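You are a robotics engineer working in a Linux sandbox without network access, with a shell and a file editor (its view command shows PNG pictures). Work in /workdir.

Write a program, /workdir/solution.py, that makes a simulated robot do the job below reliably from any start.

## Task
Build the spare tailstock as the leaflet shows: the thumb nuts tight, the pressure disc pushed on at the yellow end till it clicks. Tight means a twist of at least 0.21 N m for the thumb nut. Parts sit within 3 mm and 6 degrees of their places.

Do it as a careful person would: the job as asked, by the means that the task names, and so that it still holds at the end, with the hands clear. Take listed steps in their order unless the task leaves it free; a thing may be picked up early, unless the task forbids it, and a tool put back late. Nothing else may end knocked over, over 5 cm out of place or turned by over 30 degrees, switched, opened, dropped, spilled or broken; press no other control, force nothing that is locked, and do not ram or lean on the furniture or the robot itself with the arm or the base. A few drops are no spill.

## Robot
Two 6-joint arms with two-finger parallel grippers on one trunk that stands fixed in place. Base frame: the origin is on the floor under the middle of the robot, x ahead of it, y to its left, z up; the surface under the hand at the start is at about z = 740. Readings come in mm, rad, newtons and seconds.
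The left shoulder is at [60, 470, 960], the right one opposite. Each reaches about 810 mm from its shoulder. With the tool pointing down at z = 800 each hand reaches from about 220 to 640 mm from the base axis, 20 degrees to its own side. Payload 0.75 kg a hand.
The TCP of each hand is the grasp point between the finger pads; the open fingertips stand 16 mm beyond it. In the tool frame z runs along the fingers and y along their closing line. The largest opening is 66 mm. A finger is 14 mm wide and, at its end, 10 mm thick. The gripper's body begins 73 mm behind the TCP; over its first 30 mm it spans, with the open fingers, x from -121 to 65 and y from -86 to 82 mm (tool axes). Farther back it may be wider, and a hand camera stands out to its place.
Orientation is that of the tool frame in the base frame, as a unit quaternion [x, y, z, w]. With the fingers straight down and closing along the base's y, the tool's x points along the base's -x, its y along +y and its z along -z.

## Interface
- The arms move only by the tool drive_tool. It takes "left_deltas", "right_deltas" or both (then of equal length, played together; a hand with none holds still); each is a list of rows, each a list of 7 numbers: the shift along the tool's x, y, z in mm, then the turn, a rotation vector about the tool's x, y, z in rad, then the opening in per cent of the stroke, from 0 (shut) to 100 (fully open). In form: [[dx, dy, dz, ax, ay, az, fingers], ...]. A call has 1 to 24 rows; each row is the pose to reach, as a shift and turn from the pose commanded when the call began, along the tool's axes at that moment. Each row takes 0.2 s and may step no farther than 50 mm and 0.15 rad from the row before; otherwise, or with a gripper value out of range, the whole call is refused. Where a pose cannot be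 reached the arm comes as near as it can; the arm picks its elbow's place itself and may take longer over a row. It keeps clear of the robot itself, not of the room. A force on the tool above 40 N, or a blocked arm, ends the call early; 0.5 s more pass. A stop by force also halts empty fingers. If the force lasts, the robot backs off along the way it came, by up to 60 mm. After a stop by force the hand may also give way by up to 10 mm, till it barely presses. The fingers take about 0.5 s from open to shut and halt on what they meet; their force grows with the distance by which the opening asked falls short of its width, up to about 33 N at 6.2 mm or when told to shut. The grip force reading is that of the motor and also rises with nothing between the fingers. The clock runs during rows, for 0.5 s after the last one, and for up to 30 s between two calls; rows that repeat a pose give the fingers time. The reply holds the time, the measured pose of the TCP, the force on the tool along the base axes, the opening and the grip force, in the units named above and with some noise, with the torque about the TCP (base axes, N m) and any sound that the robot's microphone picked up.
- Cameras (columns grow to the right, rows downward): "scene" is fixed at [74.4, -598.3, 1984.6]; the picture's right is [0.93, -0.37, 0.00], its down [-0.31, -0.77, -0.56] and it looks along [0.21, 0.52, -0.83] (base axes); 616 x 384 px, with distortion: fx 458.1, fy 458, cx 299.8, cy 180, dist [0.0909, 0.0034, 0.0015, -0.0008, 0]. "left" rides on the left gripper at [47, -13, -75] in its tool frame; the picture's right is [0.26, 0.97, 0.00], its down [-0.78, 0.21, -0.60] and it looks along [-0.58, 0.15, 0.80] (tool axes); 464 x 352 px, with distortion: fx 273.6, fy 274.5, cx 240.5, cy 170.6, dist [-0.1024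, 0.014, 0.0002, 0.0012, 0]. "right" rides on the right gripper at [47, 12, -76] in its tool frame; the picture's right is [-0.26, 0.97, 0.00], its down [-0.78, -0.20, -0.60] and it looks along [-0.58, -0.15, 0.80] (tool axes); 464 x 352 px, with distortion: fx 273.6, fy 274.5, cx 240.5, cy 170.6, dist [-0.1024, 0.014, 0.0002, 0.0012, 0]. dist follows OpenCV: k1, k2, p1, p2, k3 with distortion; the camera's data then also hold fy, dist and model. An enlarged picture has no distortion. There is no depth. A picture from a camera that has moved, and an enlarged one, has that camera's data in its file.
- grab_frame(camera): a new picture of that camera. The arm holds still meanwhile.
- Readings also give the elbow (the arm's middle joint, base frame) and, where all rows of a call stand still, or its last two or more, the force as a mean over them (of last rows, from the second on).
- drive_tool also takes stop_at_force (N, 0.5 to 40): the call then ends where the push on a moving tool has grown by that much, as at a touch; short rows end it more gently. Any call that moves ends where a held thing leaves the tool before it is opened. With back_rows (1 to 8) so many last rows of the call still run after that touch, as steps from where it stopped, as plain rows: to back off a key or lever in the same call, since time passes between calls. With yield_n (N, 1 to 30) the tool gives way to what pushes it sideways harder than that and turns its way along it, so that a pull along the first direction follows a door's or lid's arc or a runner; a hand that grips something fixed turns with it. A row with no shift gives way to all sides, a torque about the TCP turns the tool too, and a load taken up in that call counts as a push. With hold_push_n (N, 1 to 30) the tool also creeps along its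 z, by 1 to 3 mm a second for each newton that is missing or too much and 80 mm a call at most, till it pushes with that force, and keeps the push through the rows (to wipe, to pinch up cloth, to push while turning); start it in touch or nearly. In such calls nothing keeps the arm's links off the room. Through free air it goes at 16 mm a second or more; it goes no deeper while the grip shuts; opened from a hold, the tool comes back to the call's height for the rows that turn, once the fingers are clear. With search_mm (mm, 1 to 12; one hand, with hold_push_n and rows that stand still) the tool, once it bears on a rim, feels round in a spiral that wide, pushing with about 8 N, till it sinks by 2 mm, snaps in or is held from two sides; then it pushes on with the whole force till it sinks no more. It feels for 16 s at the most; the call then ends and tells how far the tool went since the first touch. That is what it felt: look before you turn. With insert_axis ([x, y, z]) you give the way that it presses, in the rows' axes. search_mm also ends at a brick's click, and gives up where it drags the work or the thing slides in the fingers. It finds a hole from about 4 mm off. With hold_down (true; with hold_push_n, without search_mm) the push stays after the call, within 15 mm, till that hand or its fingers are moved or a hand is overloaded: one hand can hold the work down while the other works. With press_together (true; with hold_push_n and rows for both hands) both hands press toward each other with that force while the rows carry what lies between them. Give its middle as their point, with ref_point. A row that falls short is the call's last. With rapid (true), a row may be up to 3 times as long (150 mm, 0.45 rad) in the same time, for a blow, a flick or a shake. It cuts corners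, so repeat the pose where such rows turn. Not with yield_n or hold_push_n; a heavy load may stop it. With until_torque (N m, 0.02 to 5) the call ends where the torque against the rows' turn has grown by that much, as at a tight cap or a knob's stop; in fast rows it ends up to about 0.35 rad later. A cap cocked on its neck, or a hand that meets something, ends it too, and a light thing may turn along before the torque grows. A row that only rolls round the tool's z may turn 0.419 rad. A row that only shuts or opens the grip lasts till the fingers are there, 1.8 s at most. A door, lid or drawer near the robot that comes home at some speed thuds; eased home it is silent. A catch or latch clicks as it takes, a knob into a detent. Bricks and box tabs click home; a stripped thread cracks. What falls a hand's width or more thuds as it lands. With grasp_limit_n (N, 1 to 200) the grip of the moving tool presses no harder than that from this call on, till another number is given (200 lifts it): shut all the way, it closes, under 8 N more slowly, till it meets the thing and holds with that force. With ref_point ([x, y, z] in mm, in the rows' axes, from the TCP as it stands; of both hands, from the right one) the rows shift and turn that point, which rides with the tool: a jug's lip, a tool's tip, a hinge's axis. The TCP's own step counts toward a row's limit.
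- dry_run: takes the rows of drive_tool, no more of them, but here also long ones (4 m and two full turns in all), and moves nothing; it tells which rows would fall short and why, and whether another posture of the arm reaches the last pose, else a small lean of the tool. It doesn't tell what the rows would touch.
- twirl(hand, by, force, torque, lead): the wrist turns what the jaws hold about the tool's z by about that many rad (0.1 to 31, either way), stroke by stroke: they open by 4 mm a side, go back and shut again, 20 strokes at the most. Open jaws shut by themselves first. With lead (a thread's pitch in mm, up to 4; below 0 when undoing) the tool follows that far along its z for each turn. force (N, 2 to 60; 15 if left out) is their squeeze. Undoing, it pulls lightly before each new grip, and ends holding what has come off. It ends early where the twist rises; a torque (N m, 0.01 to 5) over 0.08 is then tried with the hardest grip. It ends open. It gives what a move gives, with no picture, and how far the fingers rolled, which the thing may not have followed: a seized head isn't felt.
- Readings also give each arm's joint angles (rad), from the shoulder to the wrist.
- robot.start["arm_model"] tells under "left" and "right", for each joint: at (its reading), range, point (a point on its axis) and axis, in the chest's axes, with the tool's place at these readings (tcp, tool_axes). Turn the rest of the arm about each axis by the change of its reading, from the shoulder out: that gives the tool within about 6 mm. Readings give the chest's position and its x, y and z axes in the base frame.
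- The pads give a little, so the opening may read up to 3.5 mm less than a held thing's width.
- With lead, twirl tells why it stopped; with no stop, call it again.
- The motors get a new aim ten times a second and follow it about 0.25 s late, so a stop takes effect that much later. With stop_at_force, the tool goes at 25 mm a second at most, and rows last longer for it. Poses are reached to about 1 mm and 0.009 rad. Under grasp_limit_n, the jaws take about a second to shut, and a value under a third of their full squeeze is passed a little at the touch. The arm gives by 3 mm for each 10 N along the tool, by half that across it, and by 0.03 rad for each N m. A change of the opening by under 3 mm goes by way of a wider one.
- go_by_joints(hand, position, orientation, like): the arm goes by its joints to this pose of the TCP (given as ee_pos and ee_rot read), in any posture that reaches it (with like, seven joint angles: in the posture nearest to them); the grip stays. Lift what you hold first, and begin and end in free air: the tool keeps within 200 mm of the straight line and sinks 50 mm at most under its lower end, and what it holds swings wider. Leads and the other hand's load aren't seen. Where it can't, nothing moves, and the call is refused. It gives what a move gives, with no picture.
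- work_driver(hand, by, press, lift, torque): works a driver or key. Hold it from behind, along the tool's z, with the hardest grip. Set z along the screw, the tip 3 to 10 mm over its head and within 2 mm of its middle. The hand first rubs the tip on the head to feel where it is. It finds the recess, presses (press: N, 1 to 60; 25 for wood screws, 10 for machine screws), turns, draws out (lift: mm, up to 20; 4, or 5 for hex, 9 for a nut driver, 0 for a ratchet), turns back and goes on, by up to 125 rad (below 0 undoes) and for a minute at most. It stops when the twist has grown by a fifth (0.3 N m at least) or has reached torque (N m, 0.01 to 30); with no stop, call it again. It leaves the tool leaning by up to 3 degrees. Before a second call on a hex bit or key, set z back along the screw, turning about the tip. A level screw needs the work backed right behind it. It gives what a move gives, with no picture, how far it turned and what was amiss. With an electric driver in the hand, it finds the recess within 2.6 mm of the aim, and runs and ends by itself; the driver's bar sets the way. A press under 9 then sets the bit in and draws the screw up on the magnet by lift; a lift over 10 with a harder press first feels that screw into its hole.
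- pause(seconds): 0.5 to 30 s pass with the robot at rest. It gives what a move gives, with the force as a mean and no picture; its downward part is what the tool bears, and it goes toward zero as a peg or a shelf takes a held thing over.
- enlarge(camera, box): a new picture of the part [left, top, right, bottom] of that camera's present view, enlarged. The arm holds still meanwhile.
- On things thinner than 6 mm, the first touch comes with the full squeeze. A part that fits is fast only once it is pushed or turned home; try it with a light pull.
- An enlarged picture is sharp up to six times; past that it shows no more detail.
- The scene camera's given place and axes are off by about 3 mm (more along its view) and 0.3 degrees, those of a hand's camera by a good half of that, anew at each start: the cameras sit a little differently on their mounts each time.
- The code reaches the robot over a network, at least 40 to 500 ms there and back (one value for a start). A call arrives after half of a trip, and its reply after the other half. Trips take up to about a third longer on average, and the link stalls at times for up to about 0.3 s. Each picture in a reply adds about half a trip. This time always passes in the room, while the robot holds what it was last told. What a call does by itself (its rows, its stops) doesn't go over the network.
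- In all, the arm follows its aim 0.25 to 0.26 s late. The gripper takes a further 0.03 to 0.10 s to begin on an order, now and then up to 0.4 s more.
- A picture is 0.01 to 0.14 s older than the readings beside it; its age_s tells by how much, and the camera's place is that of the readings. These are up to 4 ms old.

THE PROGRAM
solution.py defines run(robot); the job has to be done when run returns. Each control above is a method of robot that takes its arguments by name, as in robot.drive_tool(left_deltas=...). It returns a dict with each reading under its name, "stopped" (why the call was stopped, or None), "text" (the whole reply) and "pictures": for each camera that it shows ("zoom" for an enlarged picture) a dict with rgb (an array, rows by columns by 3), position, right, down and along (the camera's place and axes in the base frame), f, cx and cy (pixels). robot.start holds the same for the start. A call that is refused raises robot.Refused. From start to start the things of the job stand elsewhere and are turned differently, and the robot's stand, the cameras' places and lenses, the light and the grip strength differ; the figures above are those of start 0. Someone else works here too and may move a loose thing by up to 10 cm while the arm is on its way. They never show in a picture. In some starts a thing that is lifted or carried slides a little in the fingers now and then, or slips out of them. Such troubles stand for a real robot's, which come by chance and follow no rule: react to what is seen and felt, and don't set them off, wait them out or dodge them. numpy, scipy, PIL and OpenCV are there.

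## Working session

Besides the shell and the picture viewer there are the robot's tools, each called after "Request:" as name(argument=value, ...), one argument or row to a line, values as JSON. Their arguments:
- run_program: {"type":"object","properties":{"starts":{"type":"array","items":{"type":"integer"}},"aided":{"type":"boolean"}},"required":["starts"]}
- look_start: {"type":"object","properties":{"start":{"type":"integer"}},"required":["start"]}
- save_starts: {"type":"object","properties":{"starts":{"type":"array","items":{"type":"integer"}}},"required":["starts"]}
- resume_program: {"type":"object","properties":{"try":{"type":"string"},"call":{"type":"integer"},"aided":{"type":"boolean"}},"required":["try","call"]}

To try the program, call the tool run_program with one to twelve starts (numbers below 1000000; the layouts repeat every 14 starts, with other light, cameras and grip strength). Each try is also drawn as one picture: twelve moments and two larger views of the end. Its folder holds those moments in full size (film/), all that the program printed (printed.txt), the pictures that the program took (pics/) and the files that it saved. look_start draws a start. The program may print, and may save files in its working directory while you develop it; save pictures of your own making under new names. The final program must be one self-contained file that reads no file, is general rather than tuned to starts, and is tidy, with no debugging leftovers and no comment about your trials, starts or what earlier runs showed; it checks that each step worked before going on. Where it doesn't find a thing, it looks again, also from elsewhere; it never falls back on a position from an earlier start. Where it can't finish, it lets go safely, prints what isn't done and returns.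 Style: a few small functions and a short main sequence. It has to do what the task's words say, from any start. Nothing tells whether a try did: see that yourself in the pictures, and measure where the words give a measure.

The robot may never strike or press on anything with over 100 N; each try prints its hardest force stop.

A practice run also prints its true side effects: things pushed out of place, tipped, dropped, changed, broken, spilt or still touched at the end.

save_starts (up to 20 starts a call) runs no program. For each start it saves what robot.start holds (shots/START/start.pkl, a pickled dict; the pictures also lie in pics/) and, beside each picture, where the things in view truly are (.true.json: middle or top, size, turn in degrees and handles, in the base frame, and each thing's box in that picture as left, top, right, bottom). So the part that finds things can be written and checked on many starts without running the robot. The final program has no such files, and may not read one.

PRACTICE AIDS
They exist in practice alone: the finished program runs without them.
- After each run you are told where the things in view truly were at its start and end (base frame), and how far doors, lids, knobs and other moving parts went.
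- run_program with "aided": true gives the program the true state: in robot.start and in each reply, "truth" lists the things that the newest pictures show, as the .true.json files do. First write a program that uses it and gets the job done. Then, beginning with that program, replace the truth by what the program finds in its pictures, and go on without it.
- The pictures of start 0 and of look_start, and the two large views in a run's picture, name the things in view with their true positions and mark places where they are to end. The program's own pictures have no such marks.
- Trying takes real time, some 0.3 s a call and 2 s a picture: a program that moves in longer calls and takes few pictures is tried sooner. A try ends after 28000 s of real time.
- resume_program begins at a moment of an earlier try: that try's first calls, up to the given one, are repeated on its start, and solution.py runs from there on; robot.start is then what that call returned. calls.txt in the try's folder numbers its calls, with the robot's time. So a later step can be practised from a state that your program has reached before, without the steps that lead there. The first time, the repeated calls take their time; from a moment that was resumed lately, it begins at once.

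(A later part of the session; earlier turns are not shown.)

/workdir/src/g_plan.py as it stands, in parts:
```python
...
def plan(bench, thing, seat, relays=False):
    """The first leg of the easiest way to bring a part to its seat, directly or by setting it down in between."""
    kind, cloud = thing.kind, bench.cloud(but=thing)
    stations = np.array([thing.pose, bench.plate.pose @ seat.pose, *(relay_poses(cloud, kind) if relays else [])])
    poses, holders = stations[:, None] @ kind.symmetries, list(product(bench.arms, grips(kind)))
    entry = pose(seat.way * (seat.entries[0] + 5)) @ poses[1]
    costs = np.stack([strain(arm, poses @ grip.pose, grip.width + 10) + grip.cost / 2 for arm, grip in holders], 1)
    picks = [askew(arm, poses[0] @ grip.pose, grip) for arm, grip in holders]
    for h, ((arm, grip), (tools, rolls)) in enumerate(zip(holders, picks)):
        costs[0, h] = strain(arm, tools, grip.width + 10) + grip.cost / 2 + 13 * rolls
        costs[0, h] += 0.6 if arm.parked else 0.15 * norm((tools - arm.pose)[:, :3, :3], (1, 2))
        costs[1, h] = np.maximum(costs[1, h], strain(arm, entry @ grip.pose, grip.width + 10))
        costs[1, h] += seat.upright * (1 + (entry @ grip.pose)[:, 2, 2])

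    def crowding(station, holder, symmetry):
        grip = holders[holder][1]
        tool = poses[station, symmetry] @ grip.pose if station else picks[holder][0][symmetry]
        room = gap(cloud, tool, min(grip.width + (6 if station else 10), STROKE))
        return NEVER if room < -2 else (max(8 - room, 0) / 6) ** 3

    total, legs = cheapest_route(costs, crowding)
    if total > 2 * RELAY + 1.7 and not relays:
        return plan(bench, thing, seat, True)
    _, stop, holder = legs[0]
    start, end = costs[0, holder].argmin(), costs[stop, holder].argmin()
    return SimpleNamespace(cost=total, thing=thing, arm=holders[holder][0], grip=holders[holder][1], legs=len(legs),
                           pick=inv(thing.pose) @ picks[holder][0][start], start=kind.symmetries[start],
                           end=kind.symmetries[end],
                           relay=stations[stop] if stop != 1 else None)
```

```bash
cd /workdir; sed -i 's/end=kind.symmetries\[end\],/end=kind.symmetries[end] @ inv(kind.symmetries[start]),/' src/g_plan.py; sed -n '/^\[32 /,/^\[56 /p;/^\[125 /,/^\[143 /p' runs/015_start0/log.txt | cut -c1-170 | sed 's/  */ /g'
```

```text
[32 80s] fit block 0.81/166 moved [ 0.54 1.5 -0.37] 0.0
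[32 80s] fit spindle rest 0.77/67 moved [-0.45 2.82 -0.54] 0.8
[32 80s] fit spindle 0.70/66 moved [ 0.32 3.06 -0.26] 1.7
[32 80s] inspect block left [500. 366. 761.] -> [(array([500.2, 369.7, 761.1]), 1.0)]
[32 80s] take block left at [500. 370. 761.] tool z [ 0. -0. -1.] cost 2.1 relay None
[33 83s] move l 2 by [ -0.4 3.3 -33.7] miss [0.2 1.2 1. ] dq [ 7 63 20 -1 -83 26] mq [ 2 -2 1 3 2 0] F [5.8, -0.4, -0.8] R 452
[34 83s] fit block 0.79/283 moved [-0.52 -0. 0.27] 0.1
[35 85s] move l 1 by [ -0.7 -1.3 -10.7] miss [-1.6 0.3 0.5] dq [ -2 21 3 -2 -24 0] mq [ 0 -3 4 -1 3 2] F [-9.7, 1.2, -1.6] R 451
[36 86s] move l 1 by [ 1.6 -0.3 -0.4] miss [-0.5 0.3 0.2] dq [ 0 2 -3 1 -3 -1] mq [ 0 0 -1 1 5 0] F [-5.0, 0.6, -1.3] R 452
[37 88s] move l 2 by [ 0.5 -0.3 -14.2] miss [-0.8 1.8 -0.5] dq [ 0 30 2 0 -36 0] mq [ 2 0 3 4 1 -2] F [-8.0, 1.9, -2.1] R 451
[38 89s] move l 1 by [ 0.8 -1.8 0.5] miss [0.5 0.1 0.2] dq [-2 0 -2 -3 0 2] mq [ 0 0 0 1 -1 0] F [2.8, -0.4, -0.7] R 451
[40 92s] move l 4 by [-0. 0. 30.] miss [-1.1 0.4 -3.5] dq [ 0 -63 -5 0 68 0] mq [ 0 8 0 1 -1 -2] F [4.8, -1.7, -4.4] R 452
[40 92s] taken True width 28.0 of 28
[42 98s] move l 13 by [ -62.7 -272.8 158.7] miss [ 0.5 -0.6 -4.6] dq [-555 59 -683 -2 617 1067] mq [ 1 8 1 -2 -5 0] F [11.8, -10.1, 1.6] R 561
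[43 98s] fit plate 0.83/60 moved [0.41 0.46 0.11] 0.1
[43 98s] fit block* 0.79/254 moved [-0.21 -0.02 0.18] 0.1
[44 101s] move l 4 by [ 0.4 1.1 -68.9] miss [ 0.6 -0.5 -1.6] dq [ 0 41 159 3 -205 0] mq [ 0 6 -5 2 1 0] F [7.0, -7.5, -2.7] R 541
[45 102s] move l 3 by [ -0.7 0.4 -18.4] miss [-0.6 0.6 -2.6] dq [ 0 17 32 -1 -51 0] mq [ 0 1 7 1 -7 0] F [-5.4, 4.7, -5.2] R 537
[46 102s] fit plate 0.85/15 moved [-0.31 -0.03 0. ] 0.1
[46 102s] fit block* 0.76/254 moved [-0.41 -0.02 -0.2 ] 0.0
[47 104s] move l 1 by [ 0.8 -0.7 -3.7] miss [ 1.3 -1.3 2.2] dq [ 0 8 -2 0 -6 -1] mq [ 0 -5 2 1 -9 1] F [4.7, -5.3, -3.3] R 537
[48 105s] move l 1 by [-1.3 1.3 -2.2] miss [-0.6 0.9 0. ] dq [ 0 5 -2 0 9 -1] mq [ 0 -1 2 2 3 3] F [4.5, -5.1, -2.4] R 537
[49 106s] move l 1 by [ 0.6 -0.9 -0. ] miss [-0.6 0. -2. ] dq [ 0 1 -2 -1 -2 -3] mq [ 0 4 0 -1 0 1] F [-0.8, -0.9, -4.0] R 537
[50 108s] move l 1 by [ 0.6 -0. 2. ] miss [ 0.1 -0.1 -1. ] dq [ 0 -3 0 1 0 -1] mq [ 0 2 0 1 -2 1] F [-1.5, 0.3, -5.7] R 537
[51 109s] move l 3 by [-0.1 0.1 -8.5] miss [-1.1 0.5 -1.3] dq [ 0 10 9 0 -20 -1] mq [ 0 0 4 -1 -1 3] F [-10.9, 10.4, -5.3] R 535
[51 109s] depth 60.400000000000006 short 59.1 [-10.9, 10.4, -5.3] None
[52 112s] move l 9 by [ 1.1 -0.5 -60.6] miss [-0.6 0.6 2.2] dq [ 0 97 32 1 -133 -3] mq [ 0 -6 4 1 3 3] F [-4.6, 3.3, -0.7] R 530
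[52 112s] depth -1.5 short 0.7 [-4.6, 3.3, -0.7] None
[54 115s] move l 4 by [-0.1 0. 45. ] miss [ 0.8 -0.5 2.1] dq [ 0 -73 -22 0 95 0] mq [ 0 -3 -2 1 1 0] F [-2.1, 1.8, -3.1] R 533
[55 115s] fit plate 0.84/178 moved [ 0.93 -0.79 1.18] 0.2
[55 115s] fit block 0.81/167 moved [-0.53 0.26 -0.48] 0.1
[55 115s] seated a block [-1. 0.9 0.5] [-0.1 -0. -0.1]
[55 115s] ===== 1 a block real 129 errors [-0.4 0.2 -0.4 0.1 0.6 -2.9] [-0.7 -0.5 0.3 1.5 1.9 0.2]
[58 128s] move l 49 by [-131. 104. -6.7] miss [-0.1 0.7 3.3] dq [ -47 -449 846 -4 -393 -4921] mq [ 1 -10 2 0 6 4] F [-4.5, 4.5, -1.2] R 368
[59 128s] fit block 0.69/173 moved [-0.09 -0.48 -0.59] 0.2
[59 128s] fit plate 0.71/63 moved [ 0.56 -1.73 0.74] 0.1
[59 128s] inspect block left [307. 202. 761.] -> [(array([302.1, 205.8, 760.9]), 1.0)]
[59 128s] take block left at [302. 206. 761.] tool z [-0. 0. -1.] cost 2.1 relay None
[60 131s] move l 2 by [ -3.4 2.3 -34.9] miss [-1. 2. 1.9] dq [ -2 80 28 0 -103 6] mq [ 2 -8 5 0 7 7] F [-5.0, 5.6, -1.9] R 359
[61 131s] fit block 0.80/286 moved [ 0.18 0.72 -0.23] 0.1
[62 133s] move l 1 by [ 1.2 -1.2 -12.2] miss [ 0.9 -0.5 1.5] dq [ 0 34 -1 0 -36 -4] mq [ 1 -4 -1 -1 0 4] F [-1.3, 0.1, -2.7] R 358
[63 134s] move l 1 by [-0.9 0.5 -1.4] miss [0.6 0.2 0. ] dq [-1 3 0 0 0 -4] mq [ 1 0 -1 1 0 4] F [-1.8, 1.8, -1.4] R 358
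[64 135s] move l 2 by [ -0.6 -0.2 -14. ] miss [ 0.4 0.9 -0.9] dq [ -1 38 1 -1 -39 -4] mq [ 1 2 1 4 -2 -7] F [2.4, -2.3, -2.6] R 358
[65 137s] move l 1 by [-0.4 -0.9 0.9] miss [ 3.2 -3.2 4.5] dq [-1 -1 -1 -4 2 6] mq [ 1 -7 -11 -2 9 7] F [-7.2, 8.0, 1.5] R 358
[66 139s] move l 1 by [-3.2 3.2 -4.5] miss [ 2.3 -2.2 0.7] dq [-1 7 10 1 -8 -6] mq [ 1 6 -16 -2 14 1] F [-5.1, 6.4, -3.8] R 358
[67 140s] move l 1 by [-2.3 2.2 -0.7] miss [ 3.3 -4. 2.5] dq [ -1 -5 15 1 -13 0] mq [ -2 0 -14 3 5 -4] F [-0.5, 0.9, -1.1] R 358
[69 143s] move l 4 by [-0. 0. 30.] miss [ 3.2 -3.4 0.2] dq [ 0 -79 -6 0 85 0] mq [ 0 9 -17 0 5 -8] F [6.0, -4.6, -3.2] R 363
[69 143s] taken True width 27.6 of 28
[70 148s] move l 21 by [125.1 -1.5 155.3] miss [ 3.5 -5.4 -3.8] dq [ 201 20 -643 -7 641 1932] mq [ -4 29 -33 -1 12 -10] F [9.1, -6.1, 0.0] R 500
[71 148s] fit plate 0.85/85 moved [-1.23 -0.14 -0.64] 0.2
[71 148s] fit block* 0.77/230 moved [0.1 0.1 0.18] 0.2
[72 150s] move l 4 by [ -5.7 4.9 -70.8] miss [ 1.7 -2.3 -6.3] dq [ 0 48 168 3 -223 9] mq [ -3 25 -19 4 6 -11] F [2.9, -0.9, -4.3] R 476
[73 152s] move l 2 by [ -1.4 2.4 -13.4] miss [ 0.6 -2.5 -1.6] dq [ 3 4 41 -3 -59 11] mq [ -4 12 -16 0 10 -7] F [-10.1, 8.7, -5.1] R 472
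[74 152s] fit plate 0.84/48 moved [0.73 0.23 0.64] 0.1
[74 152s] fit block* 0.76/224 moved [-0.07 0. 0.02] 0.1
[75 154s] move l 2 by [ 0. 2.8 -4.3] miss [-0.6 -1.5 -1.3] dq [ 4 -3 22 1 -27 5] mq [-3 3 -1 0 -2 -4] F [-9.9, 7.1, -4.8] R 470
[76 155s] move l 1 by [0.6 1.5 1.2] miss [-1.7 0.5 -1.7] dq [ 3 -3 1 0 2 3] mq [-1 3 1 0 5 -3] F [-8.4, 7.2, -4.2] R 470
[77 156s] move l 1 by [ 1.7 -0.5 1.7] miss [ 1.1 -1.6 -0.2] dq [ 1 -3 0 0 -4 2] mq [-1 2 -3 0 -5 -3] F [-0.5, 0.2, -3.8] R 470
[78 157s] move l 1 by [-1.1 1.6 0.2] miss [-0.8 -0.2 -0.2] dq [ 1 -2 3 0 5 2] mq [-1 2 -3 0 7 -1] F [-8.9, 7.2, -5.0] R 470
[79 159s] move l 3 by [ 0.8 0.2 -9.3] miss [-0.3 0.3 0.3] dq [ 1 13 11 0 -31 0] mq [-1 -1 1 4 1 -1] F [-11.0, 7.9, -4.2] R 469
[79 159s] depth 60.400000000000006 short 60.8 [-11.0, 7.9, -4.2] None
[80 162s] move l 9 by [ 0.3 -0.3 -62.2] miss [0.9 0.2 3.8] dq [ 1 117 31 -3 -149 0] mq [ 1 -11 6 2 -5 3] F [-10.0, 8.7, -1.8] R 462
[80 162s] depth -1.5 short 2.4 [-10.0, 8.7, -1.8] None
[82 165s] move l 4 by [-0.2 0.2 45. ] miss [ 3.9 -3.5 2.5] dq [ 0 -85 -21 0 107 0] mq [ 0 4 -17 -3 1 -2] F [8.8, -5.7, -1.3] R 467
[83 165s] fit plate 0.80/113 moved [-0.36 0.06 0.35] 0.0
[83 165s] fit block 0.78/159 moved [ 0.05 0.43 -1.91] 0.4
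[83 165s] seated a block [1.2 0.6 0.9] [-0. -0.7 0.2]
[83 165s] ===== 2 a lower shell real 175 errors [-0.5 -0.1 0. 0.1 0.3 -3.2] [-0.7 -0.5 0.3 1.5 1.8 0. ]
[84 171s] move l 10 by [-94.3 149.9 -16.3] miss [-0.4 -2.9 4.1] dq [ 211 -353 679 0 -305 -160] mq [-10 -14 2 3 1 -12] F [-8.7, 3.7, -0.1] R 316
[85 171s] fit shell 0.66/166 moved [ 0.05 0.09 -0.14] 0.2
[85 171s] inspect shell left [345. 343. 750.] -> [(array([343.2, 348. , 750.4]), 1.0)]
[85 171s] take shell left at [343. 348. 750.] tool z [ 0. -0. -1.] cost 2.0 relay None
[86 176s] move l 2 by [ -1.5 8.2 -35.2] miss [-2. -1.6 1.6] dq [ 22 97 27 -1 -114 45] mq [ -8 -8 5 2 2 -10] F [-6.3, 4.5, -0.5] R 309
[87 176s] fit shell 0.80/469 moved [-0.3 -1.2 0.17] 0.4
[88 177s] move l 1 by [ 1.7 0.3 -11.4] miss [ 7.1 -3.5 3.8] dq [ 3 38 -2 -1 -35 -1] mq [ -2 -4 -16 1 0 -5] F [10.9, -3.1, -0.9] R 308
[89 179s] move l 1 by [-7.1 3.5 -3.8] miss [2.2 1.2 2.8] dq [ 1 3 16 -1 0 5] mq [ 5 -9 0 3 0 7] F [0.1, 3.0, 0.9] R 308
[90 180s] move l 1 by [-2.2 -1.1 -2.8] miss [ 1.3 -1. 2.8] dq [-5 8 0 -3 0 -6] mq [-2 -9 0 1 0 5] F [1.0, 1.8, 5.3] R 308
[91 181s] move l 1 by [-1.3 1. -2.8] miss [1.9 0.4 2.8] dq [ 1 8 0 -1 0 -4] mq [ 2 -8 -2 4 4 -12] F [3.7, 1.8, 2.7] R 308
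[92 183s] move l 3 by [ -1.8 -0.4 -16.8] miss [-6.4 1.1 -2.2] dq [ -2 52 3 -4 -50 12] mq [-4 2 11 -4 4 4] F [-4.9, 1.2, -3.0] R 308
[93 185s] move l 1 by [ 6.4 -1.1 2.2] miss [ 2.7 -1.2 2. ] dq [ 3 -2 -10 3 -4 -3] mq [ 0 -7 1 -1 -10 -5] F [5.8, -1.7, 3.1] R 308
[94 186s] move l 1 by [-2.7 1.2 -2. ] miss [-0.7 0.2 -3.1] dq [0 6 0 0 9 5] mq [ 0 9 2 -1 -10 -2] F [8.6, -2.6, 1.0] R 308
[95 187s] move l 1 by [ 0.7 -0.2 3.1] miss [-0.3 0.2 -0.9] dq [ 0 -9 -1 0 9 2] mq [ 0 0 6 1 -12 -3] F [7.5, -2.3, 0.2] R 308
[97 191s] move l 4 by [ 0. -0. 30.] miss [-1.2 -0.1 -1.2] dq [ 0 -95 -4 0 100 0] mq [-2 2 3 0 -3 -2] F [6.7, -2.2, -1.4] R 307
[97 191s] taken True width 36.9 of 37.2
[98 195s] move l 14 by [ 93.6 -249.3 173. ] miss [-0.6 -1. -9.1] dq [ -370 376 -1328 0 952 -7] mq [-3 18 -2 1 0 -1] F [0.4, -1.1, -2.0] R 563
[99 195s] fit plate 0.77/132 moved [-0.34 0.94 0.18] 0.1
[99 195s] fit block 0.81/65 moved [0.07 0.02 0.19] 0.0
[99 195s] fit shell* 0.78/250 moved [-1.15 0.14 -0.12] 0.8
[100 198s] move l 6 by [ 2.5 1.8 -104.7] miss [-1.2 2.7 -7.7] dq [ 9 79 212 -10 -298 14] mq [ 1 10 9 4 -6 -1] F [-8.0, 7.0, -3.7] R 536
[101 199s] move l 2 by [ 1.2 -3. -12.3] miss [-1.4 1.3 -3.6] dq [ 0 17 10 -4 -42 0] mq [ 1 3 7 -3 -3 4] F [-11.4, 10.2, -4.0] R 534
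[102 199s] fit plate 0.81/111 moved [-0.55 0.22 0.07] 0.1
[102 199s] fit block 0.80/82 moved [ 0.34 -0. -0.07] 0.2
[102 199s] fit shell* 0.75/255 moved [-0.08 0.02 -0.06] 0.2
[103 201s] move l 1 by [ 1.3 -1.2 -3. ] miss [ 1. -1.1 -0.2] dq [ 0 5 0 1 -13 -1] mq [ 1 2 -3 -2 -4 1] F [5.7, -5.9, -0.8] R 533
[104 202s] move l 1 by [-1. 1. 0.2] miss [-1.8 2.2 -2.7] dq [ 0 -1 2 1 4 -1] mq [ 1 0 10 0 -2 1] F [-9.9, 9.8, -3.7] R 533
[105 203s] move l 1 by [ 1.8 -2.2 2.7] miss [0.4 0.1 1.7] dq [ 0 0 -10 0 2 -1] mq [ 1 0 -6 0 8 1] F [-5.5, 5.3, -0.9] R 533
[106 204s] move l 1 by [-0.4 -0.1 -1.7] miss [ 1.2 -0.7 0.6] dq [ 0 0 5 0 -7 -1] mq [ 1 2 -6 0 1 1] F [-3.3, 4.0, -1.5] R 533
[107 206s] move l 3 by [ -1.2 0.7 -10.1] miss [ 0.2 0.5 -1.7] dq [ 0 12 12 0 -22 -1] mq [ 1 1 4 1 -6 1] F [-11.0, 10.2, -3.3] R 532
[107 206s] depth 19.8 short 18.1 [-11.0, 10.2, -3.3] None
[108 208s] move l 3 by [ -0.2 -0.5 -19.6] miss [0.8 0. 3.1] dq [ 0 33 6 -1 -39 0] mq [ 1 -7 3 1 -1 1] F [-15.0, 13.9, -0.2] R 530
[108 208s] depth -1.5 short 1.6 [-15.0, 13.9, -0.2] None
[110 211s] move l 4 by [ 0.1 0.5 45. ] miss [ 0.4 -1.1 -3. ] dq [ 0 -69 -30 0 99 0] mq [-1 8 -5 -1 -3 1] F [3.1, -4.2, -2.0] R 534
[111 211s] fit plate 0.80/140 moved [ 0.22 -0.3 0.33] 0.1
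[111 211s] fit shell 0.73/159 moved [-0.65 0.11 -0.39] 0.1
[111 211s] seated a lower shell [-0.6 1. 1.3] [-0.2 -0.3 -0. ]
[111 211s] ===== 3 a lower shell real 226 errors [-0.4 -0.1 0. 0.1 0.2 -3.2] [-0.7 -0.5 0.3 1.5 1.9 0.1]
[112 218s] move l 16 by [-108. 444.7 86.5] miss [ 0.1 -1.2 -1.9] dq [1034 -897 1049 12 -149 699] mq [-5 2 6 1 -9 0] F [6.4, -0.3, -1.1] R 321
[113 218s] fit shell 0.78/104 moved [-0.02 0.1 -0.02] 0.2
[113 218s] inspect shell left [382. 574. 750.] -> [(array([380.3, 576.9, 750.4]), 1.0)]
[114 223s] move l 11 by [ 50.8 36.5 -104.1] miss [-1.5 -1.3 0.5] dq [ 67 400 -86 -1 -311 -944] mq [ -2 -9 12 -1 -10 4] F [-3.3, -0.7, -1.1] R 341
[115 223s] fit shell 0.78/169 moved [-0.22 -0.13 -0.11] 0.0
[115 223s] inspect shell left [380. 577. 750.] -> [(array([381.2, 576.7, 750.4]), 1.0)]
[115 223s] take shell left at [381. 577. 750.] tool z [-0. 0. -1.] cost 2.0 relay None
[116 228s] move l 2 by [ 2.3 1.1 -31.7] miss [ 0.7 -0.1 2. ] dq [ 0 94 -1 1 -85 -6] mq [ 0 -7 1 -2 0 -2] F [-4.0, -0.3, 0.2] R 339
[117 228s] fit shell 0.77/464 moved [-0.06 0.14 0.13] 0.1
[118 230s] move l 1 by [ -0.7 0.2 -11.9] miss [-1.4 -0.8 0.5] dq [ 0 34 1 2 -31 2] mq [ 0 -5 7 -1 -4 1] F [3.2, 2.9, -0.7] R 338
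[119 231s] move l 1 by [ 1.4 0.8 -0.5] miss [-2.9 -1. -1.5] dq [ 0 5 -7 1 3 -1] mq [ 0 1 7 1 -2 1] F [5.0, 1.4, -3.7] R 338
[120 232s] move l 1 by [2.9 1. 1.5] miss [-1.8 -0.6 -0.8] dq [ 0 0 -7 0 1 -1] mq [ 0 1 3 1 1 -1] F [3.1, 1.2, -2.4] R 338
[121 233s] move l 1 by [1.8 0.6 0.8] miss [-0.6 -1.2 -0.8] dq [ 0 0 -3 0 -1 0] mq [-2 1 3 -1 -4 -3] F [5.4, 1.5, -1.6] R 338
[122 235s] move l 2 by [ 0.6 1.2 -13.2] miss [-1.3 -0.5 -1.2] dq [ 2 40 -2 1 -38 2] mq [ 0 3 1 1 1 -6] F [-0.3, 0.7, -1.4] R 338
[123 236s] move l 1 by [1.3 0.5 1.2] miss [ 0.3 -0.4 0.5] dq [ 0 -2 -1 0 -1 5] mq [-2 -2 1 3 -2 1] F [4.7, 2.5, -2.1] R 338
[125 239s] move l 4 by [ 0. 0. 30.] miss [ 0.1 -0.3 -0.3] dq [ 0 -85 -5 0 91 0] mq [-2 -1 3 3 -6 -5] F [3.4, 1.5, -3.5] R 339
[125 239s] move l 4 by [ 0. 0. 30.] miss [ 0.1 -0.3 -0.3] dq [ 0 -85 -5 0 91 0] mq [-2 -1 3 3 -6 -5] F [3.4, 1.5, -3.5] R 339
[125 239s] taken True width 37.1 of 37.2
[125 239s] taken True width 37.1 of 37.2
[127 248s] move l 36 by [ 56.9 -378.4 172. ] miss [ 0.9 -1.2 -3.7] dq [-941 75 -806 -2 741 3521] mq [-1 11 -6 0 0 5] F [-1.7, -0.1, -2.9] R 508
[127 248s] move l 36 by [ 56.9 -378.4 172. ] miss [ 0.9 -1.2 -3.7] dq [-941 75 -806 -2 741 3521] mq [-1 11 -6 0 0 5] F [-1.7, -0.1, -2.9] R 508
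[128 248s] fit plate 0.86/139 moved [-0.62 -0.23 -0.11] 0.1
[128 248s] fit plate 0.86/139 moved [-0.62 -0.23 -0.11] 0.1
[128 248s] fit block 0.84/63 moved [-0.28 -0.03 0.2 ] 0.1
[128 248s] fit block 0.84/63 moved [-0.28 -0.03 0.2 ] 0.1
[128 248s] fit shell* 0.78/247 moved [-0.24 -0.07 0.52] 1.1
[128 248s] fit shell* 0.78/247 moved [-0.24 -0.07 0.52] 1.1
[129 251s] move l 6 by [ -2.2 0.9 -111.2] miss [ 1.5 -0.3 -0.5] dq [ -5 108 214 13 -342 -17] mq [ 1 4 -5 2 -1 5] F [3.3, -1.9, -0.7] R 471
[129 251s] move l 6 by [ -2.2 0.9 -111.2] miss [ 1.5 -0.3 -0.5] dq [ -5 108 214 13 -342 -17] mq [ 1 4 -5 2 -1 5] F [3.3, -1.9, -0.7] R 471
[130 253s] move l 3 by [ -1.3 0.4 -19.4] miss [0. 0.4 0.2] dq [ 0 29 21 -1 -50 -5] mq [ 0 -2 2 1 -2 1] F [-5.9, 3.6, -3.5] R 468
[130 253s] move l 3 by [ -1.3 0.4 -19.4] miss [0. 0.4 0.2] dq [ 0 29 21 -1 -50 -5] mq [ 0 -2 2 1 -2 1] F [-5.9, 3.6, -3.5] R 468
[131 253s] fit plate 0.80/65 moved [ 0.78 -0.1 -0.08] 0.1
[131 253s] fit plate 0.80/65 moved [ 0.78 -0.1 -0.08] 0.1
[131 253s] fit block 0.83/86 moved [-0.47 -0.28 -0.21] 0.3
[131 253s] fit block 0.83/86 moved [-0.47 -0.28 -0.21] 0.3
[131 253s] fit shell* 0.72/248 moved [-0.12 -0. 0.02] 0.7
[131 253s] fit shell* 0.72/248 moved [-0.12 -0. 0.02] 0.7
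[132 255s] move l 2 by [ 0.1 -0.7 -7.2] miss [-0.3 -0.3 -0.5] dq [ -3 8 12 8 -31 -10] mq [-2 1 1 4 -2 -2] F [3.0, -2.8, -2.4] R 464
[132 255s] move l 2 by [ 0.1 -0.7 -7.2] miss [-0.3 -0.3 -0.5] dq [ -3 8 12 8 -31 -10] mq [-2 1 1 4 -2 -2] F [3.0, -2.8, -2.4] R 464
[133 256s] move l 3 by [ 0.3 0.3 -9. ] miss [1.5 0.7 4. ] dq [ 2 16 4 -3 -21 1] mq [ 2 -9 0 3 2 2] F [1.6, -2.1, 2.6] R 463
[133 256s] move l 3 by [ 0.3 0.3 -9. ] miss [1.5 0.7 4. ] dq [ 2 16 4 -3 -21 1] mq [ 2 -9 0 3 2 2] F [1.6, -2.1, 2.6] R 463
[133 256s] depth 19.8 short 23.8 [1.6, -2.1, 2.6] None
[133 256s] depth 19.8 short 23.8 [1.6, -2.1, 2.6] None
[134 274s] TEXT drive_tool ['the left tool went since the first touch: [-2.0, 0.3, -0.6]']
[134 274s] TEXT drive_tool ['the left tool went since the first touch: [-2.0, 0.3, -0.6]']
[134 274s] sought 21.6 [ 3.74 -1.19 21.57 -0.02 -0.03 0.01]
[134 274s] sought 21.6 [ 3.74 -1.19 21.57 -0.02 -0.03 0.01]
[135 275s] move l 2 by [-2.2 1.3 14.2] miss [ -8.6 1.8 -11.7] dq [ 2 -12 -35 -9 86 14] mq [ -3 13 23 -13 -11 3] F [1.3, -0.2, -2.1] R 465
[135 275s] move l 2 by [-2.2 1.3 14.2] miss [ -8.6 1.8 -11.7] dq [ 2 -12 -35 -9 86 14] mq [ -3 13 23 -13 -11 3] F [1.3, -0.2, -2.1] R 465
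< truncated lines 156-376 >
...390s] TEXT drive_tool ['left hand out of reach, approached as far as the arm can: row 1 (row 1: joint 2, 5 at its end (1 is at the shoulder); short by 4.0 mm and 0.0
[207 390s] TEXT drive_tool ['left hand out of reach, approached as far as the arm can: row 1 (row 1: joint 2, 5 at its end (1 is at the shoulder); short by 4.0 mm and 0.0
[207 390s] move l 49 by [ -17.6 87.4 -156.9] miss [ 16. -86.6 152.6] dq [ -34 573 -508 -464 324 -301] mq [ 33 -568 516 464 -315 308] F [-5.7, 3.7, 1.6] R 6
[207 390s] move l 49 by [ -17.6 87.4 -156.9] miss [ 16. -86.6 152.6] dq [ -34 573 -508 -464 324 -301] mq [ 33 -568 516 464 -315 308] F [-5.7, 3.7, 1.6] R 6
[208 391s] TEXT drive_tool ['left hand out of reach, approached as far as the arm can: row 1 (row 1: joint 2, 5 at its end (1 is at the shoulder); short by 12.0 mm and 0.
[208 391s] TEXT drive_tool ['left hand out of reach, approached as far as the arm can: row 1 (row 1: joint 2, 5 at its end (1 is at the shoulder); short by 12.0 mm and 0.
[209 392s] TEXT drive_tool ['left hand out of reach, approached as far as the arm can: row 1 (row 1: joint 2, 5 at its end (1 is at the shoulder); short by 4.0 mm and 0.0
[209 392s] TEXT drive_tool ['left hand out of reach, approached as far as the arm can: row 1 (row 1: joint 2, 5 at its end (1 is at the shoulder); short by 4.0 mm and 0.0
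[210 393s] TEXT drive_tool ['the left forearm leant on something, up to 15 N', 'stops so far: 1, the hardest at 40 N']
[210 393s] TEXT drive_tool ['the left forearm leant on something, up to 15 N', 'stops so far: 1, the hardest at 40 N']
[210 393s] move l 48 by [ -16. 86.6 -152.6] miss [ 17.1 -87.6 157.6] dq [ -32 567 -515 -464 315 -308] mq [ 32 -570 500 457 -320 296] F [-18.8, 13.2, 3.7] R
[210 393s] move l 48 by [ -16. 86.6 -152.6] miss [ 17.1 -87.6 157.6] dq [ -32 567 -515 -464 315 -308] mq [ 32 -570 500 457 -320 296] F [-18.8, 13.2, 3.7] R
[211 394s] TEXT drive_tool ['left hand out of reach, approached as far as the arm can: row 1 (row 1: joint 2, 5 at its end (1 is at the shoulder); short by 12.0 mm and 0.
[211 394s] TEXT drive_tool ['left hand out of reach, approached as far as the arm can: row 1 (row 1: joint 2, 5 at its end (1 is at the shoulder); short by 12.0 mm and 0.
[212 395s] TEXT drive_tool ['left hand out of reach, approached as far as the arm can: row 2 (row 2: joint 2, 5 at its end (1 is at the shoulder); short by 4.0 mm and 0.0
[212 395s] TEXT drive_tool ['left hand out of reach, approached as far as the arm can: row 2 (row 2: joint 2, 5 at its end (1 is at the shoulder); short by 4.0 mm and 0.0
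[213 396s] TEXT drive_tool ['left hand out of reach, approached as far as the arm can: row 1 (row 1: joint 2, 5 at its end (1 is at the shoulder); short by 4.0 mm and 0.0
[213 396s] TEXT drive_tool ['left hand out of reach, approached as far as the arm can: row 1 (row 1: joint 2, 5 at its end (1 is at the shoulder); short by 4.0 mm and 0.0
[213 396s] move l 49 by [ -17.1 87.6 -157.6] miss [ 16.5 -86.7 152.3] dq [ -31 569 -499 -457 320 -296] mq [ 32 -565 513 457 -315 303] F [-4.0, 2.5, 1.1] R 6
[213 396s] move l 49 by [ -17.1 87.6 -157.6] miss [ 16.5 -86.7 152.3] dq [ -31 569 -499 -457 320 -296] mq [ 32 -565 513 457 -315 303] F [-4.0, 2.5, 1.1] R 6
[214 397s] TEXT drive_tool ['left hand out of reach, approached as far as the arm can: row 1 (row 1: joint 2, 5 at its end (1 is at the shoulder); short by 12.0 mm and 0.
[214 397s] TEXT drive_tool ['left hand out of reach, approached as far as the arm can: row 1 (row 1: joint 2, 5 at its end (1 is at the shoulder); short by 12.0 mm and 0.
[215 397s] TEXT drive_tool ['left hand out of reach, approached as far as the arm can: row 1 (row 1: joint 2, 5 at its end (1 is at the shoulder); short by 5.0 mm and 0.0
[215 397s] TEXT drive_tool ['left hand out of reach, approached as far as the arm can: row 1 (row 1: joint 2, 5 at its end (1 is at the shoulder); short by 5.0 mm and 0.0
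[216 398s] TEXT drive_tool ['the left forearm leant on something, up to 13 N', 'stops so far: 1, the hardest at 40 N']
[216 398s] TEXT drive_tool ['the left forearm leant on something, up to 13 N', 'stops so far: 1, the hardest at 40 N']
[216 398s] move l 48 by [ -16.5 86.7 -152.3] miss [ 17.6 -88.3 156.9] dq [ -31 564 -512 -457 315 -303] mq [ 30 -567 499 449 -322 285] F [-18.2, 12.2, 1.9] R
[216 398s] move l 48 by [ -16.5 86.7 -152.3] miss [ 17.6 -88.3 156.9] dq [ -31 564 -512 -457 315 -303] mq [ 30 -567 499 449 -322 285] F [-18.2, 12.2, 1.9] R
[217 399s] TEXT drive_tool ['left hand out of reach, approached as far as the arm can: row 1 (row 1: joint 2, 5 at its end (1 is at the shoulder); short by 12.0 mm and 0.
[217 399s] TEXT drive_tool ['left hand out of reach, approached as far as the arm can: row 1 (row 1: joint 2, 5 at its end (1 is at the shoulder); short by 12.0 mm and 0.
[218 400s] TEXT drive_tool ['left hand out of reach, approached as far as the arm can: row 2 (row 2: joint 2, 5 at its end (1 is at the shoulder); short by 4.0 mm and 0.0
[218 400s] TEXT drive_tool ['left hand out of reach, approached as far as the arm can: row 2 (row 2: joint 2, 5 at its end (1 is at the shoulder); short by 4.0 mm and 0.0
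[219 401s] TEXT drive_tool ['left hand out of reach, approached as far as the arm can: row 1 (row 1: joint 2, 5 at its end (1 is at the shoulder); short by 3.0 mm and 0.0
[219 401s] TEXT drive_tool ['left hand out of reach, approached as far as the arm can: row 1 (row 1: joint 2, 5 at its end (1 is at the shoulder); short by 3.0 mm and 0.0
[219 401s] move l 52 by [ -20.7 90.6 -163.2] miss [ 19.3 -89.7 161.5] dq [ -29 579 -498 -443 333 -277] mq [ 28 -577 504 442 -325 289] F [6.1, -4.1, -3.3] R 
[219 401s] move l 52 by [ -20.7 90.6 -163.2] miss [ 19.3 -89.7 161.5] dq [ -29 579 -498 -443 333 -277] mq [ 28 -577 504 442 -325 289] F [6.1, -4.1, -3.3] R 
[219 401s] depth 9.0 short 197.0 [6.1, -4.1, -3.3] None
[219 401s] depth 9.0 short 197.0 [6.1, -4.1, -3.3] None
[220 414s] TEXT drive_tool ['left hand out of reach, approached as far as the arm can: row 1, 2, 3 (row 1: joint 2, 5 at its end (1 is at the shoulder); short by 0.0 mm a
[220 414s] TEXT drive_tool ['left hand out of reach, approached as far as the arm can: row 1, 2, 3 (row 1: joint 2, 5 at its end (1 is at the shoulder); short by 0.0 mm a
[220 414s] sought 195.1 [-19.04 -62.95 195.09 0.36 0.02 0.19]
[220 414s] sought 195.1 [-19.04 -62.95 195.09 0.36 0.02 0.19]
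[221 414s] TEXT drive_tool ['left hand out of reach, approached as far as the arm can: row 1 (row 1: joint 2, 5 at its end (1 is at the shoulder); short by 18.0 mm and 0.
[221 414s] TEXT drive_tool ['left hand out of reach, approached as far as the arm can: row 1 (row 1: joint 2, 5 at its end (1 is at the shoulder); short by 18.0 mm and 0.
[222 416s] TEXT drive_tool ['the left forearm leant on something, up to 4 N', 'stops so far: 1, the hardest at 40 N']
[222 416s] TEXT drive_tool ['the left forearm leant on something, up to 4 N', 'stops so far: 1, the hardest at 40 N']
[222 416s] move l 24 by [ -13.2 86.1 -149. ] miss [ 14.5 -87.5 153. ] dq [ -25 556 -513 -449 304 -304] mq [ 26 -556 495 447 -312 294] F [-15.6, 10.9, 0.6] R
[222 416s] move l 24 by [ -13.2 86.1 -149. ] miss [ 14.5 -87.5 153. ] dq [ -25 556 -513 -449 304 -304] mq [ 26 -556 495 447 -312 294] F [-15.6, 10.9, 0.6] R
[223 416s] fit plate 0.00/0 moved [0. 0. 0.] 0.0
[223 416s] fit plate 0.00/0 moved [0. 0. 0.] 0.0
[223 416s] fit shell 0.00/0 moved [0. 0. 0.] 0.0
[223 416s] fit shell 0.00/0 moved [0. 0. 0.] 0.0
[223 416s] fit shell 0.00/0 moved [0. 0. 0.] 0.0
[223 416s] fit shell 0.00/0 moved [0. 0. 0.] 0.0
[223 416s] fit spindle* 0.58/148 moved [-0.1 -0.1 0.16] 0.1
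[223 416s] fit spindle* 0.58/148 moved [-0.1 -0.1 0.16] 0.1
[224 417s] TEXT drive_tool ['left hand out of reach, approached as far as the arm can: row 1 (row 1: joint 2, 5 at its end (1 is at the shoulder); short by 11.0 mm and 0.
[224 417s] TEXT drive_tool ['left hand out of reach, approached as far as the arm can: row 1 (row 1: joint 2, 5 at its end (1 is at the shoulder); short by 11.0 mm and 0.
[225 418s] TEXT drive_tool ['left hand out of reach, approached as far as the arm can: row 2 (row 2: joint 2, 5 at its end (1 is at the shoulder); short by 5.0 mm and 0.0
[225 418s] TEXT drive_tool ['left hand out of reach, approached as far as the arm can: row 2 (row 2: joint 2, 5 at its end (1 is at the shoulder); short by 5.0 mm and 0.0
[226 418s] TEXT drive_tool ['left hand out of reach, approached as far as the arm can: row 1 (row 1: joint 2, 5 at its end (1 is at the shoulder); short by 4.0 mm and 0.0
[226 418s] TEXT drive_tool ['left hand out of reach, approached as far as the arm can: row 1 (row 1: joint 2, 5 at its end (1 is at the shoulder); short by 4.0 mm and 0.0
[226 418s] move l 50 by [ -16.8 89.3 -157.4] miss [ 16.1 -88.2 156.1] dq [ -25 564 -494 -443 321 -288] mq [ 26 -563 497 443 -315 287] F [6.5, -5.2, -3.2] R 
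[226 418s] move l 50 by [ -16.8 89.3 -157.4] miss [ 16.1 -88.2 156.1] dq [ -25 564 -494 -443 321 -288] mq [ 26 -563 497 443 -315 287] F [6.5, -5.2, -3.2] R 
[227 419s] TEXT drive_tool ['left hand out of reach, approached as far as the arm can: row 1 (row 1: joint 2, 5 at its end (1 is at the shoulder); short by 13.0 mm and 0.
[227 419s] TEXT drive_tool ['left hand out of reach, approached as far as the arm can: row 1 (row 1: joint 2, 5 at its end (1 is at the shoulder); short by 13.0 mm and 0.
[228 420s] TEXT drive_tool ['left hand out of reach, approached as far as the arm can: row 1 (row 1: joint 2, 5 at its end (1 is at the shoulder); short by 5.0 mm and 0.0
[228 420s] TEXT drive_tool ['left hand out of reach, approached as far as the arm can: row 1 (row 1: joint 2, 5 at its end (1 is at the shoulder); short by 5.0 mm and 0.0
[229 421s] TEXT drive_tool ['left hand out of reach, approached as far as the arm can: row 1 (row 1: joint 2, 5 at its end (1 is at the shoulder); short by 4.0 mm and 0.0
[229 421s] TEXT drive_tool ['left hand out of reach, approached as far as the arm can: row 1 (row 1: joint 2, 5 at its end (1 is at the shoulder); short by 4.0 mm and 0.0
[229 421s] move l 49 by [ -16.1 88.2 -156.1] miss [ 16. -88. 155.7] dq [ -25 562 -496 -443 314 -286] mq [ 26 -563 499 443 -314 292] F [5.9, -4.4, -3.6] R 
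[229 421s] move l 49 by [ -16.1 88.2 -156.1] miss [ 16. -88. 155.7] dq [ -25 562 -496 -443 314 -286] mq [ 26 -563 499 443 -314 292] F [5.9, -4.4, -3.6] R 
[230 422s] TEXT drive_tool ['left hand out of reach, approached as far as the arm can: row 1 (row 1: joint 2, 5 at its end (1 is at the shoulder); short by 12.0 mm and 0.
[230 422s] TEXT drive_tool ['left hand out of reach, approached as far as the arm can: row 1 (row 1: joint 2, 5 at its end (1 is at the shoulder); short by 12.0 mm and 0.
[231 423s] TEXT drive_tool ['left hand out of reach, approached as far as the arm can: row 1 (row 1: joint 2, 5 at its end (1 is at the shoulder); short by 4.0 mm and 0.0
[231 423s] TEXT drive_tool ['left hand out of reach, approached as far as the arm can: row 1 (row 1: joint 2, 5 at its end (1 is at the shoulder); short by 4.0 mm and 0.0
[232 424s] TEXT drive_tool ['left hand out of reach, approached as far as the arm can: row 1 (row 1: joint 2, 5 at its end (1 is at the shoulder); short by 4.0 mm and 0.0
[232 424s] TEXT drive_tool ['left hand out of reach, approached as far as the arm can: row 1 (row 1: joint 2, 5 at its end (1 is at the shoulder); short by 4.0 mm and 0.0
[232 424s] move l 49 by [ -16. 88. -155.7] miss [ 16. -87.9 152.6] dq [ -25 562 -498 -443 313 -291] mq [ 26 -561 509 442 -314 296] F [1.8, -2.4, -3.7] R 
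[232 424s] move l 49 by [ -16. 88. -155.7] miss [ 16. -87.9 152.6] dq [ -25 562 -498 -443 313 -291] mq [ 26 -561 509 442 -314 296] F [1.8, -2.4, -3.7] R 
[233 424s] TEXT drive_tool ['left hand out of reach, approached as far as the arm can: row 1 (row 1: joint 2, 5 at its end (1 is at the shoulder); short by 12.0 mm and 0.
[233 424s] TEXT drive_tool ['left hand out of reach, approached as far as the arm can: row 1 (row 1: joint 2, 5 at its end (1 is at the shoulder); short by 12.0 mm and 0.
[234 425s] TEXT drive_tool ['left hand out of reach, approached as far as the arm can: row 1 (row 1: joint 2, 5 at its end (1 is at the shoulder); short by 4.0 mm and 0.0
[234 425s] TEXT drive_tool ['left hand out of reach, approached as far as the arm can: row 1 (row 1: joint 2, 5 at its end (1 is at the shoulder); short by 4.0 mm and 0.0
[235 426s] TEXT drive_tool ['the left forearm leant on something, up to 7 N', 'stops so far: 1, the hardest at 40 N']
[235 426s] TEXT drive_tool ['the left forearm leant on something, up to 7 N', 'stops so far: 1, the hardest at 40 N']
[235 426s] move l 48 by [ -16. 87.9 -152.6] miss [ 17.5 -90.9 157.6] dq [ -25 560 -508 -442 313 -295] mq [ 23 -563 493 433 -328 277] F [-16.3, 12.7, 2.3] R
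[235 426s] move l 48 by [ -16. 87.9 -152.6] miss [ 17.5 -90.9 157.6] dq [ -25 560 -508 -442 313 -295] mq [ 23 -563 493 433 -328 277] F [-16.3, 12.7, 2.3] R
[236 427s] TEXT drive_tool ['left hand out of reach, approached as far as the arm can: row 1 (row 1: joint 2, 5 at its end (1 is at the shoulder); short by 12.0 mm and 0.
[236 427s] TEXT drive_tool ['left hand out of reach, approached as far as the arm can: row 1 (row 1: joint 2, 5 at its end (1 is at the shoulder); short by 12.0 mm and 0.
[237 428s] TEXT drive_tool ['left hand out of reach, approached as far as the arm can: row 2 (row 2: joint 2, 5 at its end (1 is at the shoulder); short by 4.0 mm and 0.0
[237 428s] TEXT drive_tool ['left hand out of reach, approached as far as the arm can: row 2 (row 2: joint 2, 5 at its end (1 is at the shoulder); short by 4.0 mm and 0.0
[238 429s] TEXT drive_tool ['left hand out of reach, approached as far as the arm can: row 1 (row 1: joint 2, 5 at its end (1 is at the shoulder); short by 3.0 mm and 0.0
[238 429s] TEXT drive_tool ['left hand out of reach, approached as far as the arm can: row 1 (row 1: joint 2, 5 at its end (1 is at the shoulder); short by 3.0 mm and 0.0
[238 429s] move l 52 by [ -20.6 93.2 -163.8] miss [ 19.2 -91.4 161. ] dq [ -22 575 -492 -427 339 -269] mq [ 23 -573 502 429 -328 280] F [7.5, -5.9, -4.8] R 
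[238 429s] move l 52 by [ -20.6 93.2 -163.8] miss [ 19.2 -91.4 161. ] dq [ -22 575 -492 -427 339 -269] mq [ 23 -573 502 429 -328 280] F [7.5, -5.9, -4.8] R 
[238 429s] depth 9.0 short 196.7 [7.5, -5.9, -4.8] None
[238 429s] depth 9.0 short 196.7 [7.5, -5.9, -4.8] None
[239 441s] TEXT drive_tool ['left hand out of reach, approached as far as the arm can: row 1, 2, 3 (row 1: joint 2, 5 at its end (1 is at the shoulder); short by 0.0 mm a
[239 441s] TEXT drive_tool ['left hand out of reach, approached as far as the arm can: row 1, 2, 3 (row 1: joint 2, 5 at its end (1 is at the shoulder); short by 0.0 mm a
[239 441s] sought 194.3 [-19.74 -64.4 194.29 0.36 0.03 0.19]
[239 441s] sought 194.3 [-19.74 -64.4 194.29 0.36 0.03 0.19]
[239 441s] Not done: not mounted
[239 441s] Not done: not mounted
[239 441s] real time 480
[239 441s] real time 480
```

```bash
cd /workdir; ls; wc -l src/*; cat build.sh mk.sh lg.sh; ls runs
```

```text
build.sh
crop.py
dev_arm.py
dev_armx.py
dev_fit.py
dev_kin.py
dev_models.py
dev_tail.py
devlib.py
e1.py
exp.py
explib.py
lg.sh
lib.py
lsheet.py
mk.sh
ortho.py
ov.py
pics
plot.py
runs
sheet.py
shots
solution.py
src
start0
t.py
t1.py
t10.py
t11.py
t12.py
t13.py
t2.py
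t3.py
t4.py
t5.py
t6.py
t7.py
t8.py
t9.py
t_find.py
t_plan.py
tmp
  156 src/a_geom.py
  152 src/b_parts.py
  279 src/c_sight.py
  219 src/d_arm.py
   60 src/e_bench.py
  118 src/f_find.py
  116 src/g_plan.py
  227 src/h_job.py
 1327 total
#!/bin/bash
# dev build: library only
cd /workdir; cat src/[a-z]_*.py > lib.py
#!/bin/bash
# usage: mk.sh STOP_AT [state file] [experiment file]
cd /workdir; ./build.sh
cat lib.py dev_tail.py > solution.py
echo "STOP_AT = ${1:-99}" >> solution.py
if [ -n "$2" ] && [ "$2" != "-" ]; then echo "RESUME = '$(base64 -w0 $2)'" >> solution.py; else echo "RESUME = None" >> solution.py; fi
if [ -n "$3" ]; then cat $3 >> solution.py; fi
python3 -c "import solution"
#!/bin/bash
# condensed log
grep -v "    fit\|     move" runs/$1*/log.txt | sed 's/array//g' | cut -c1-${2:-190}
001_start0
003_start4
004_start3
005_start3
006_start0
006_start1
006_start2
006_start3
006_start4
006_start5
006_start6
007_start10
007_start11
007_start12
007_start13
007_start7
007_start8
007_start9
008_start24
009_start12
010_start8
011_start0
012_start0
013_start0
013_start2
014_start0
015_start0
015_start2
```

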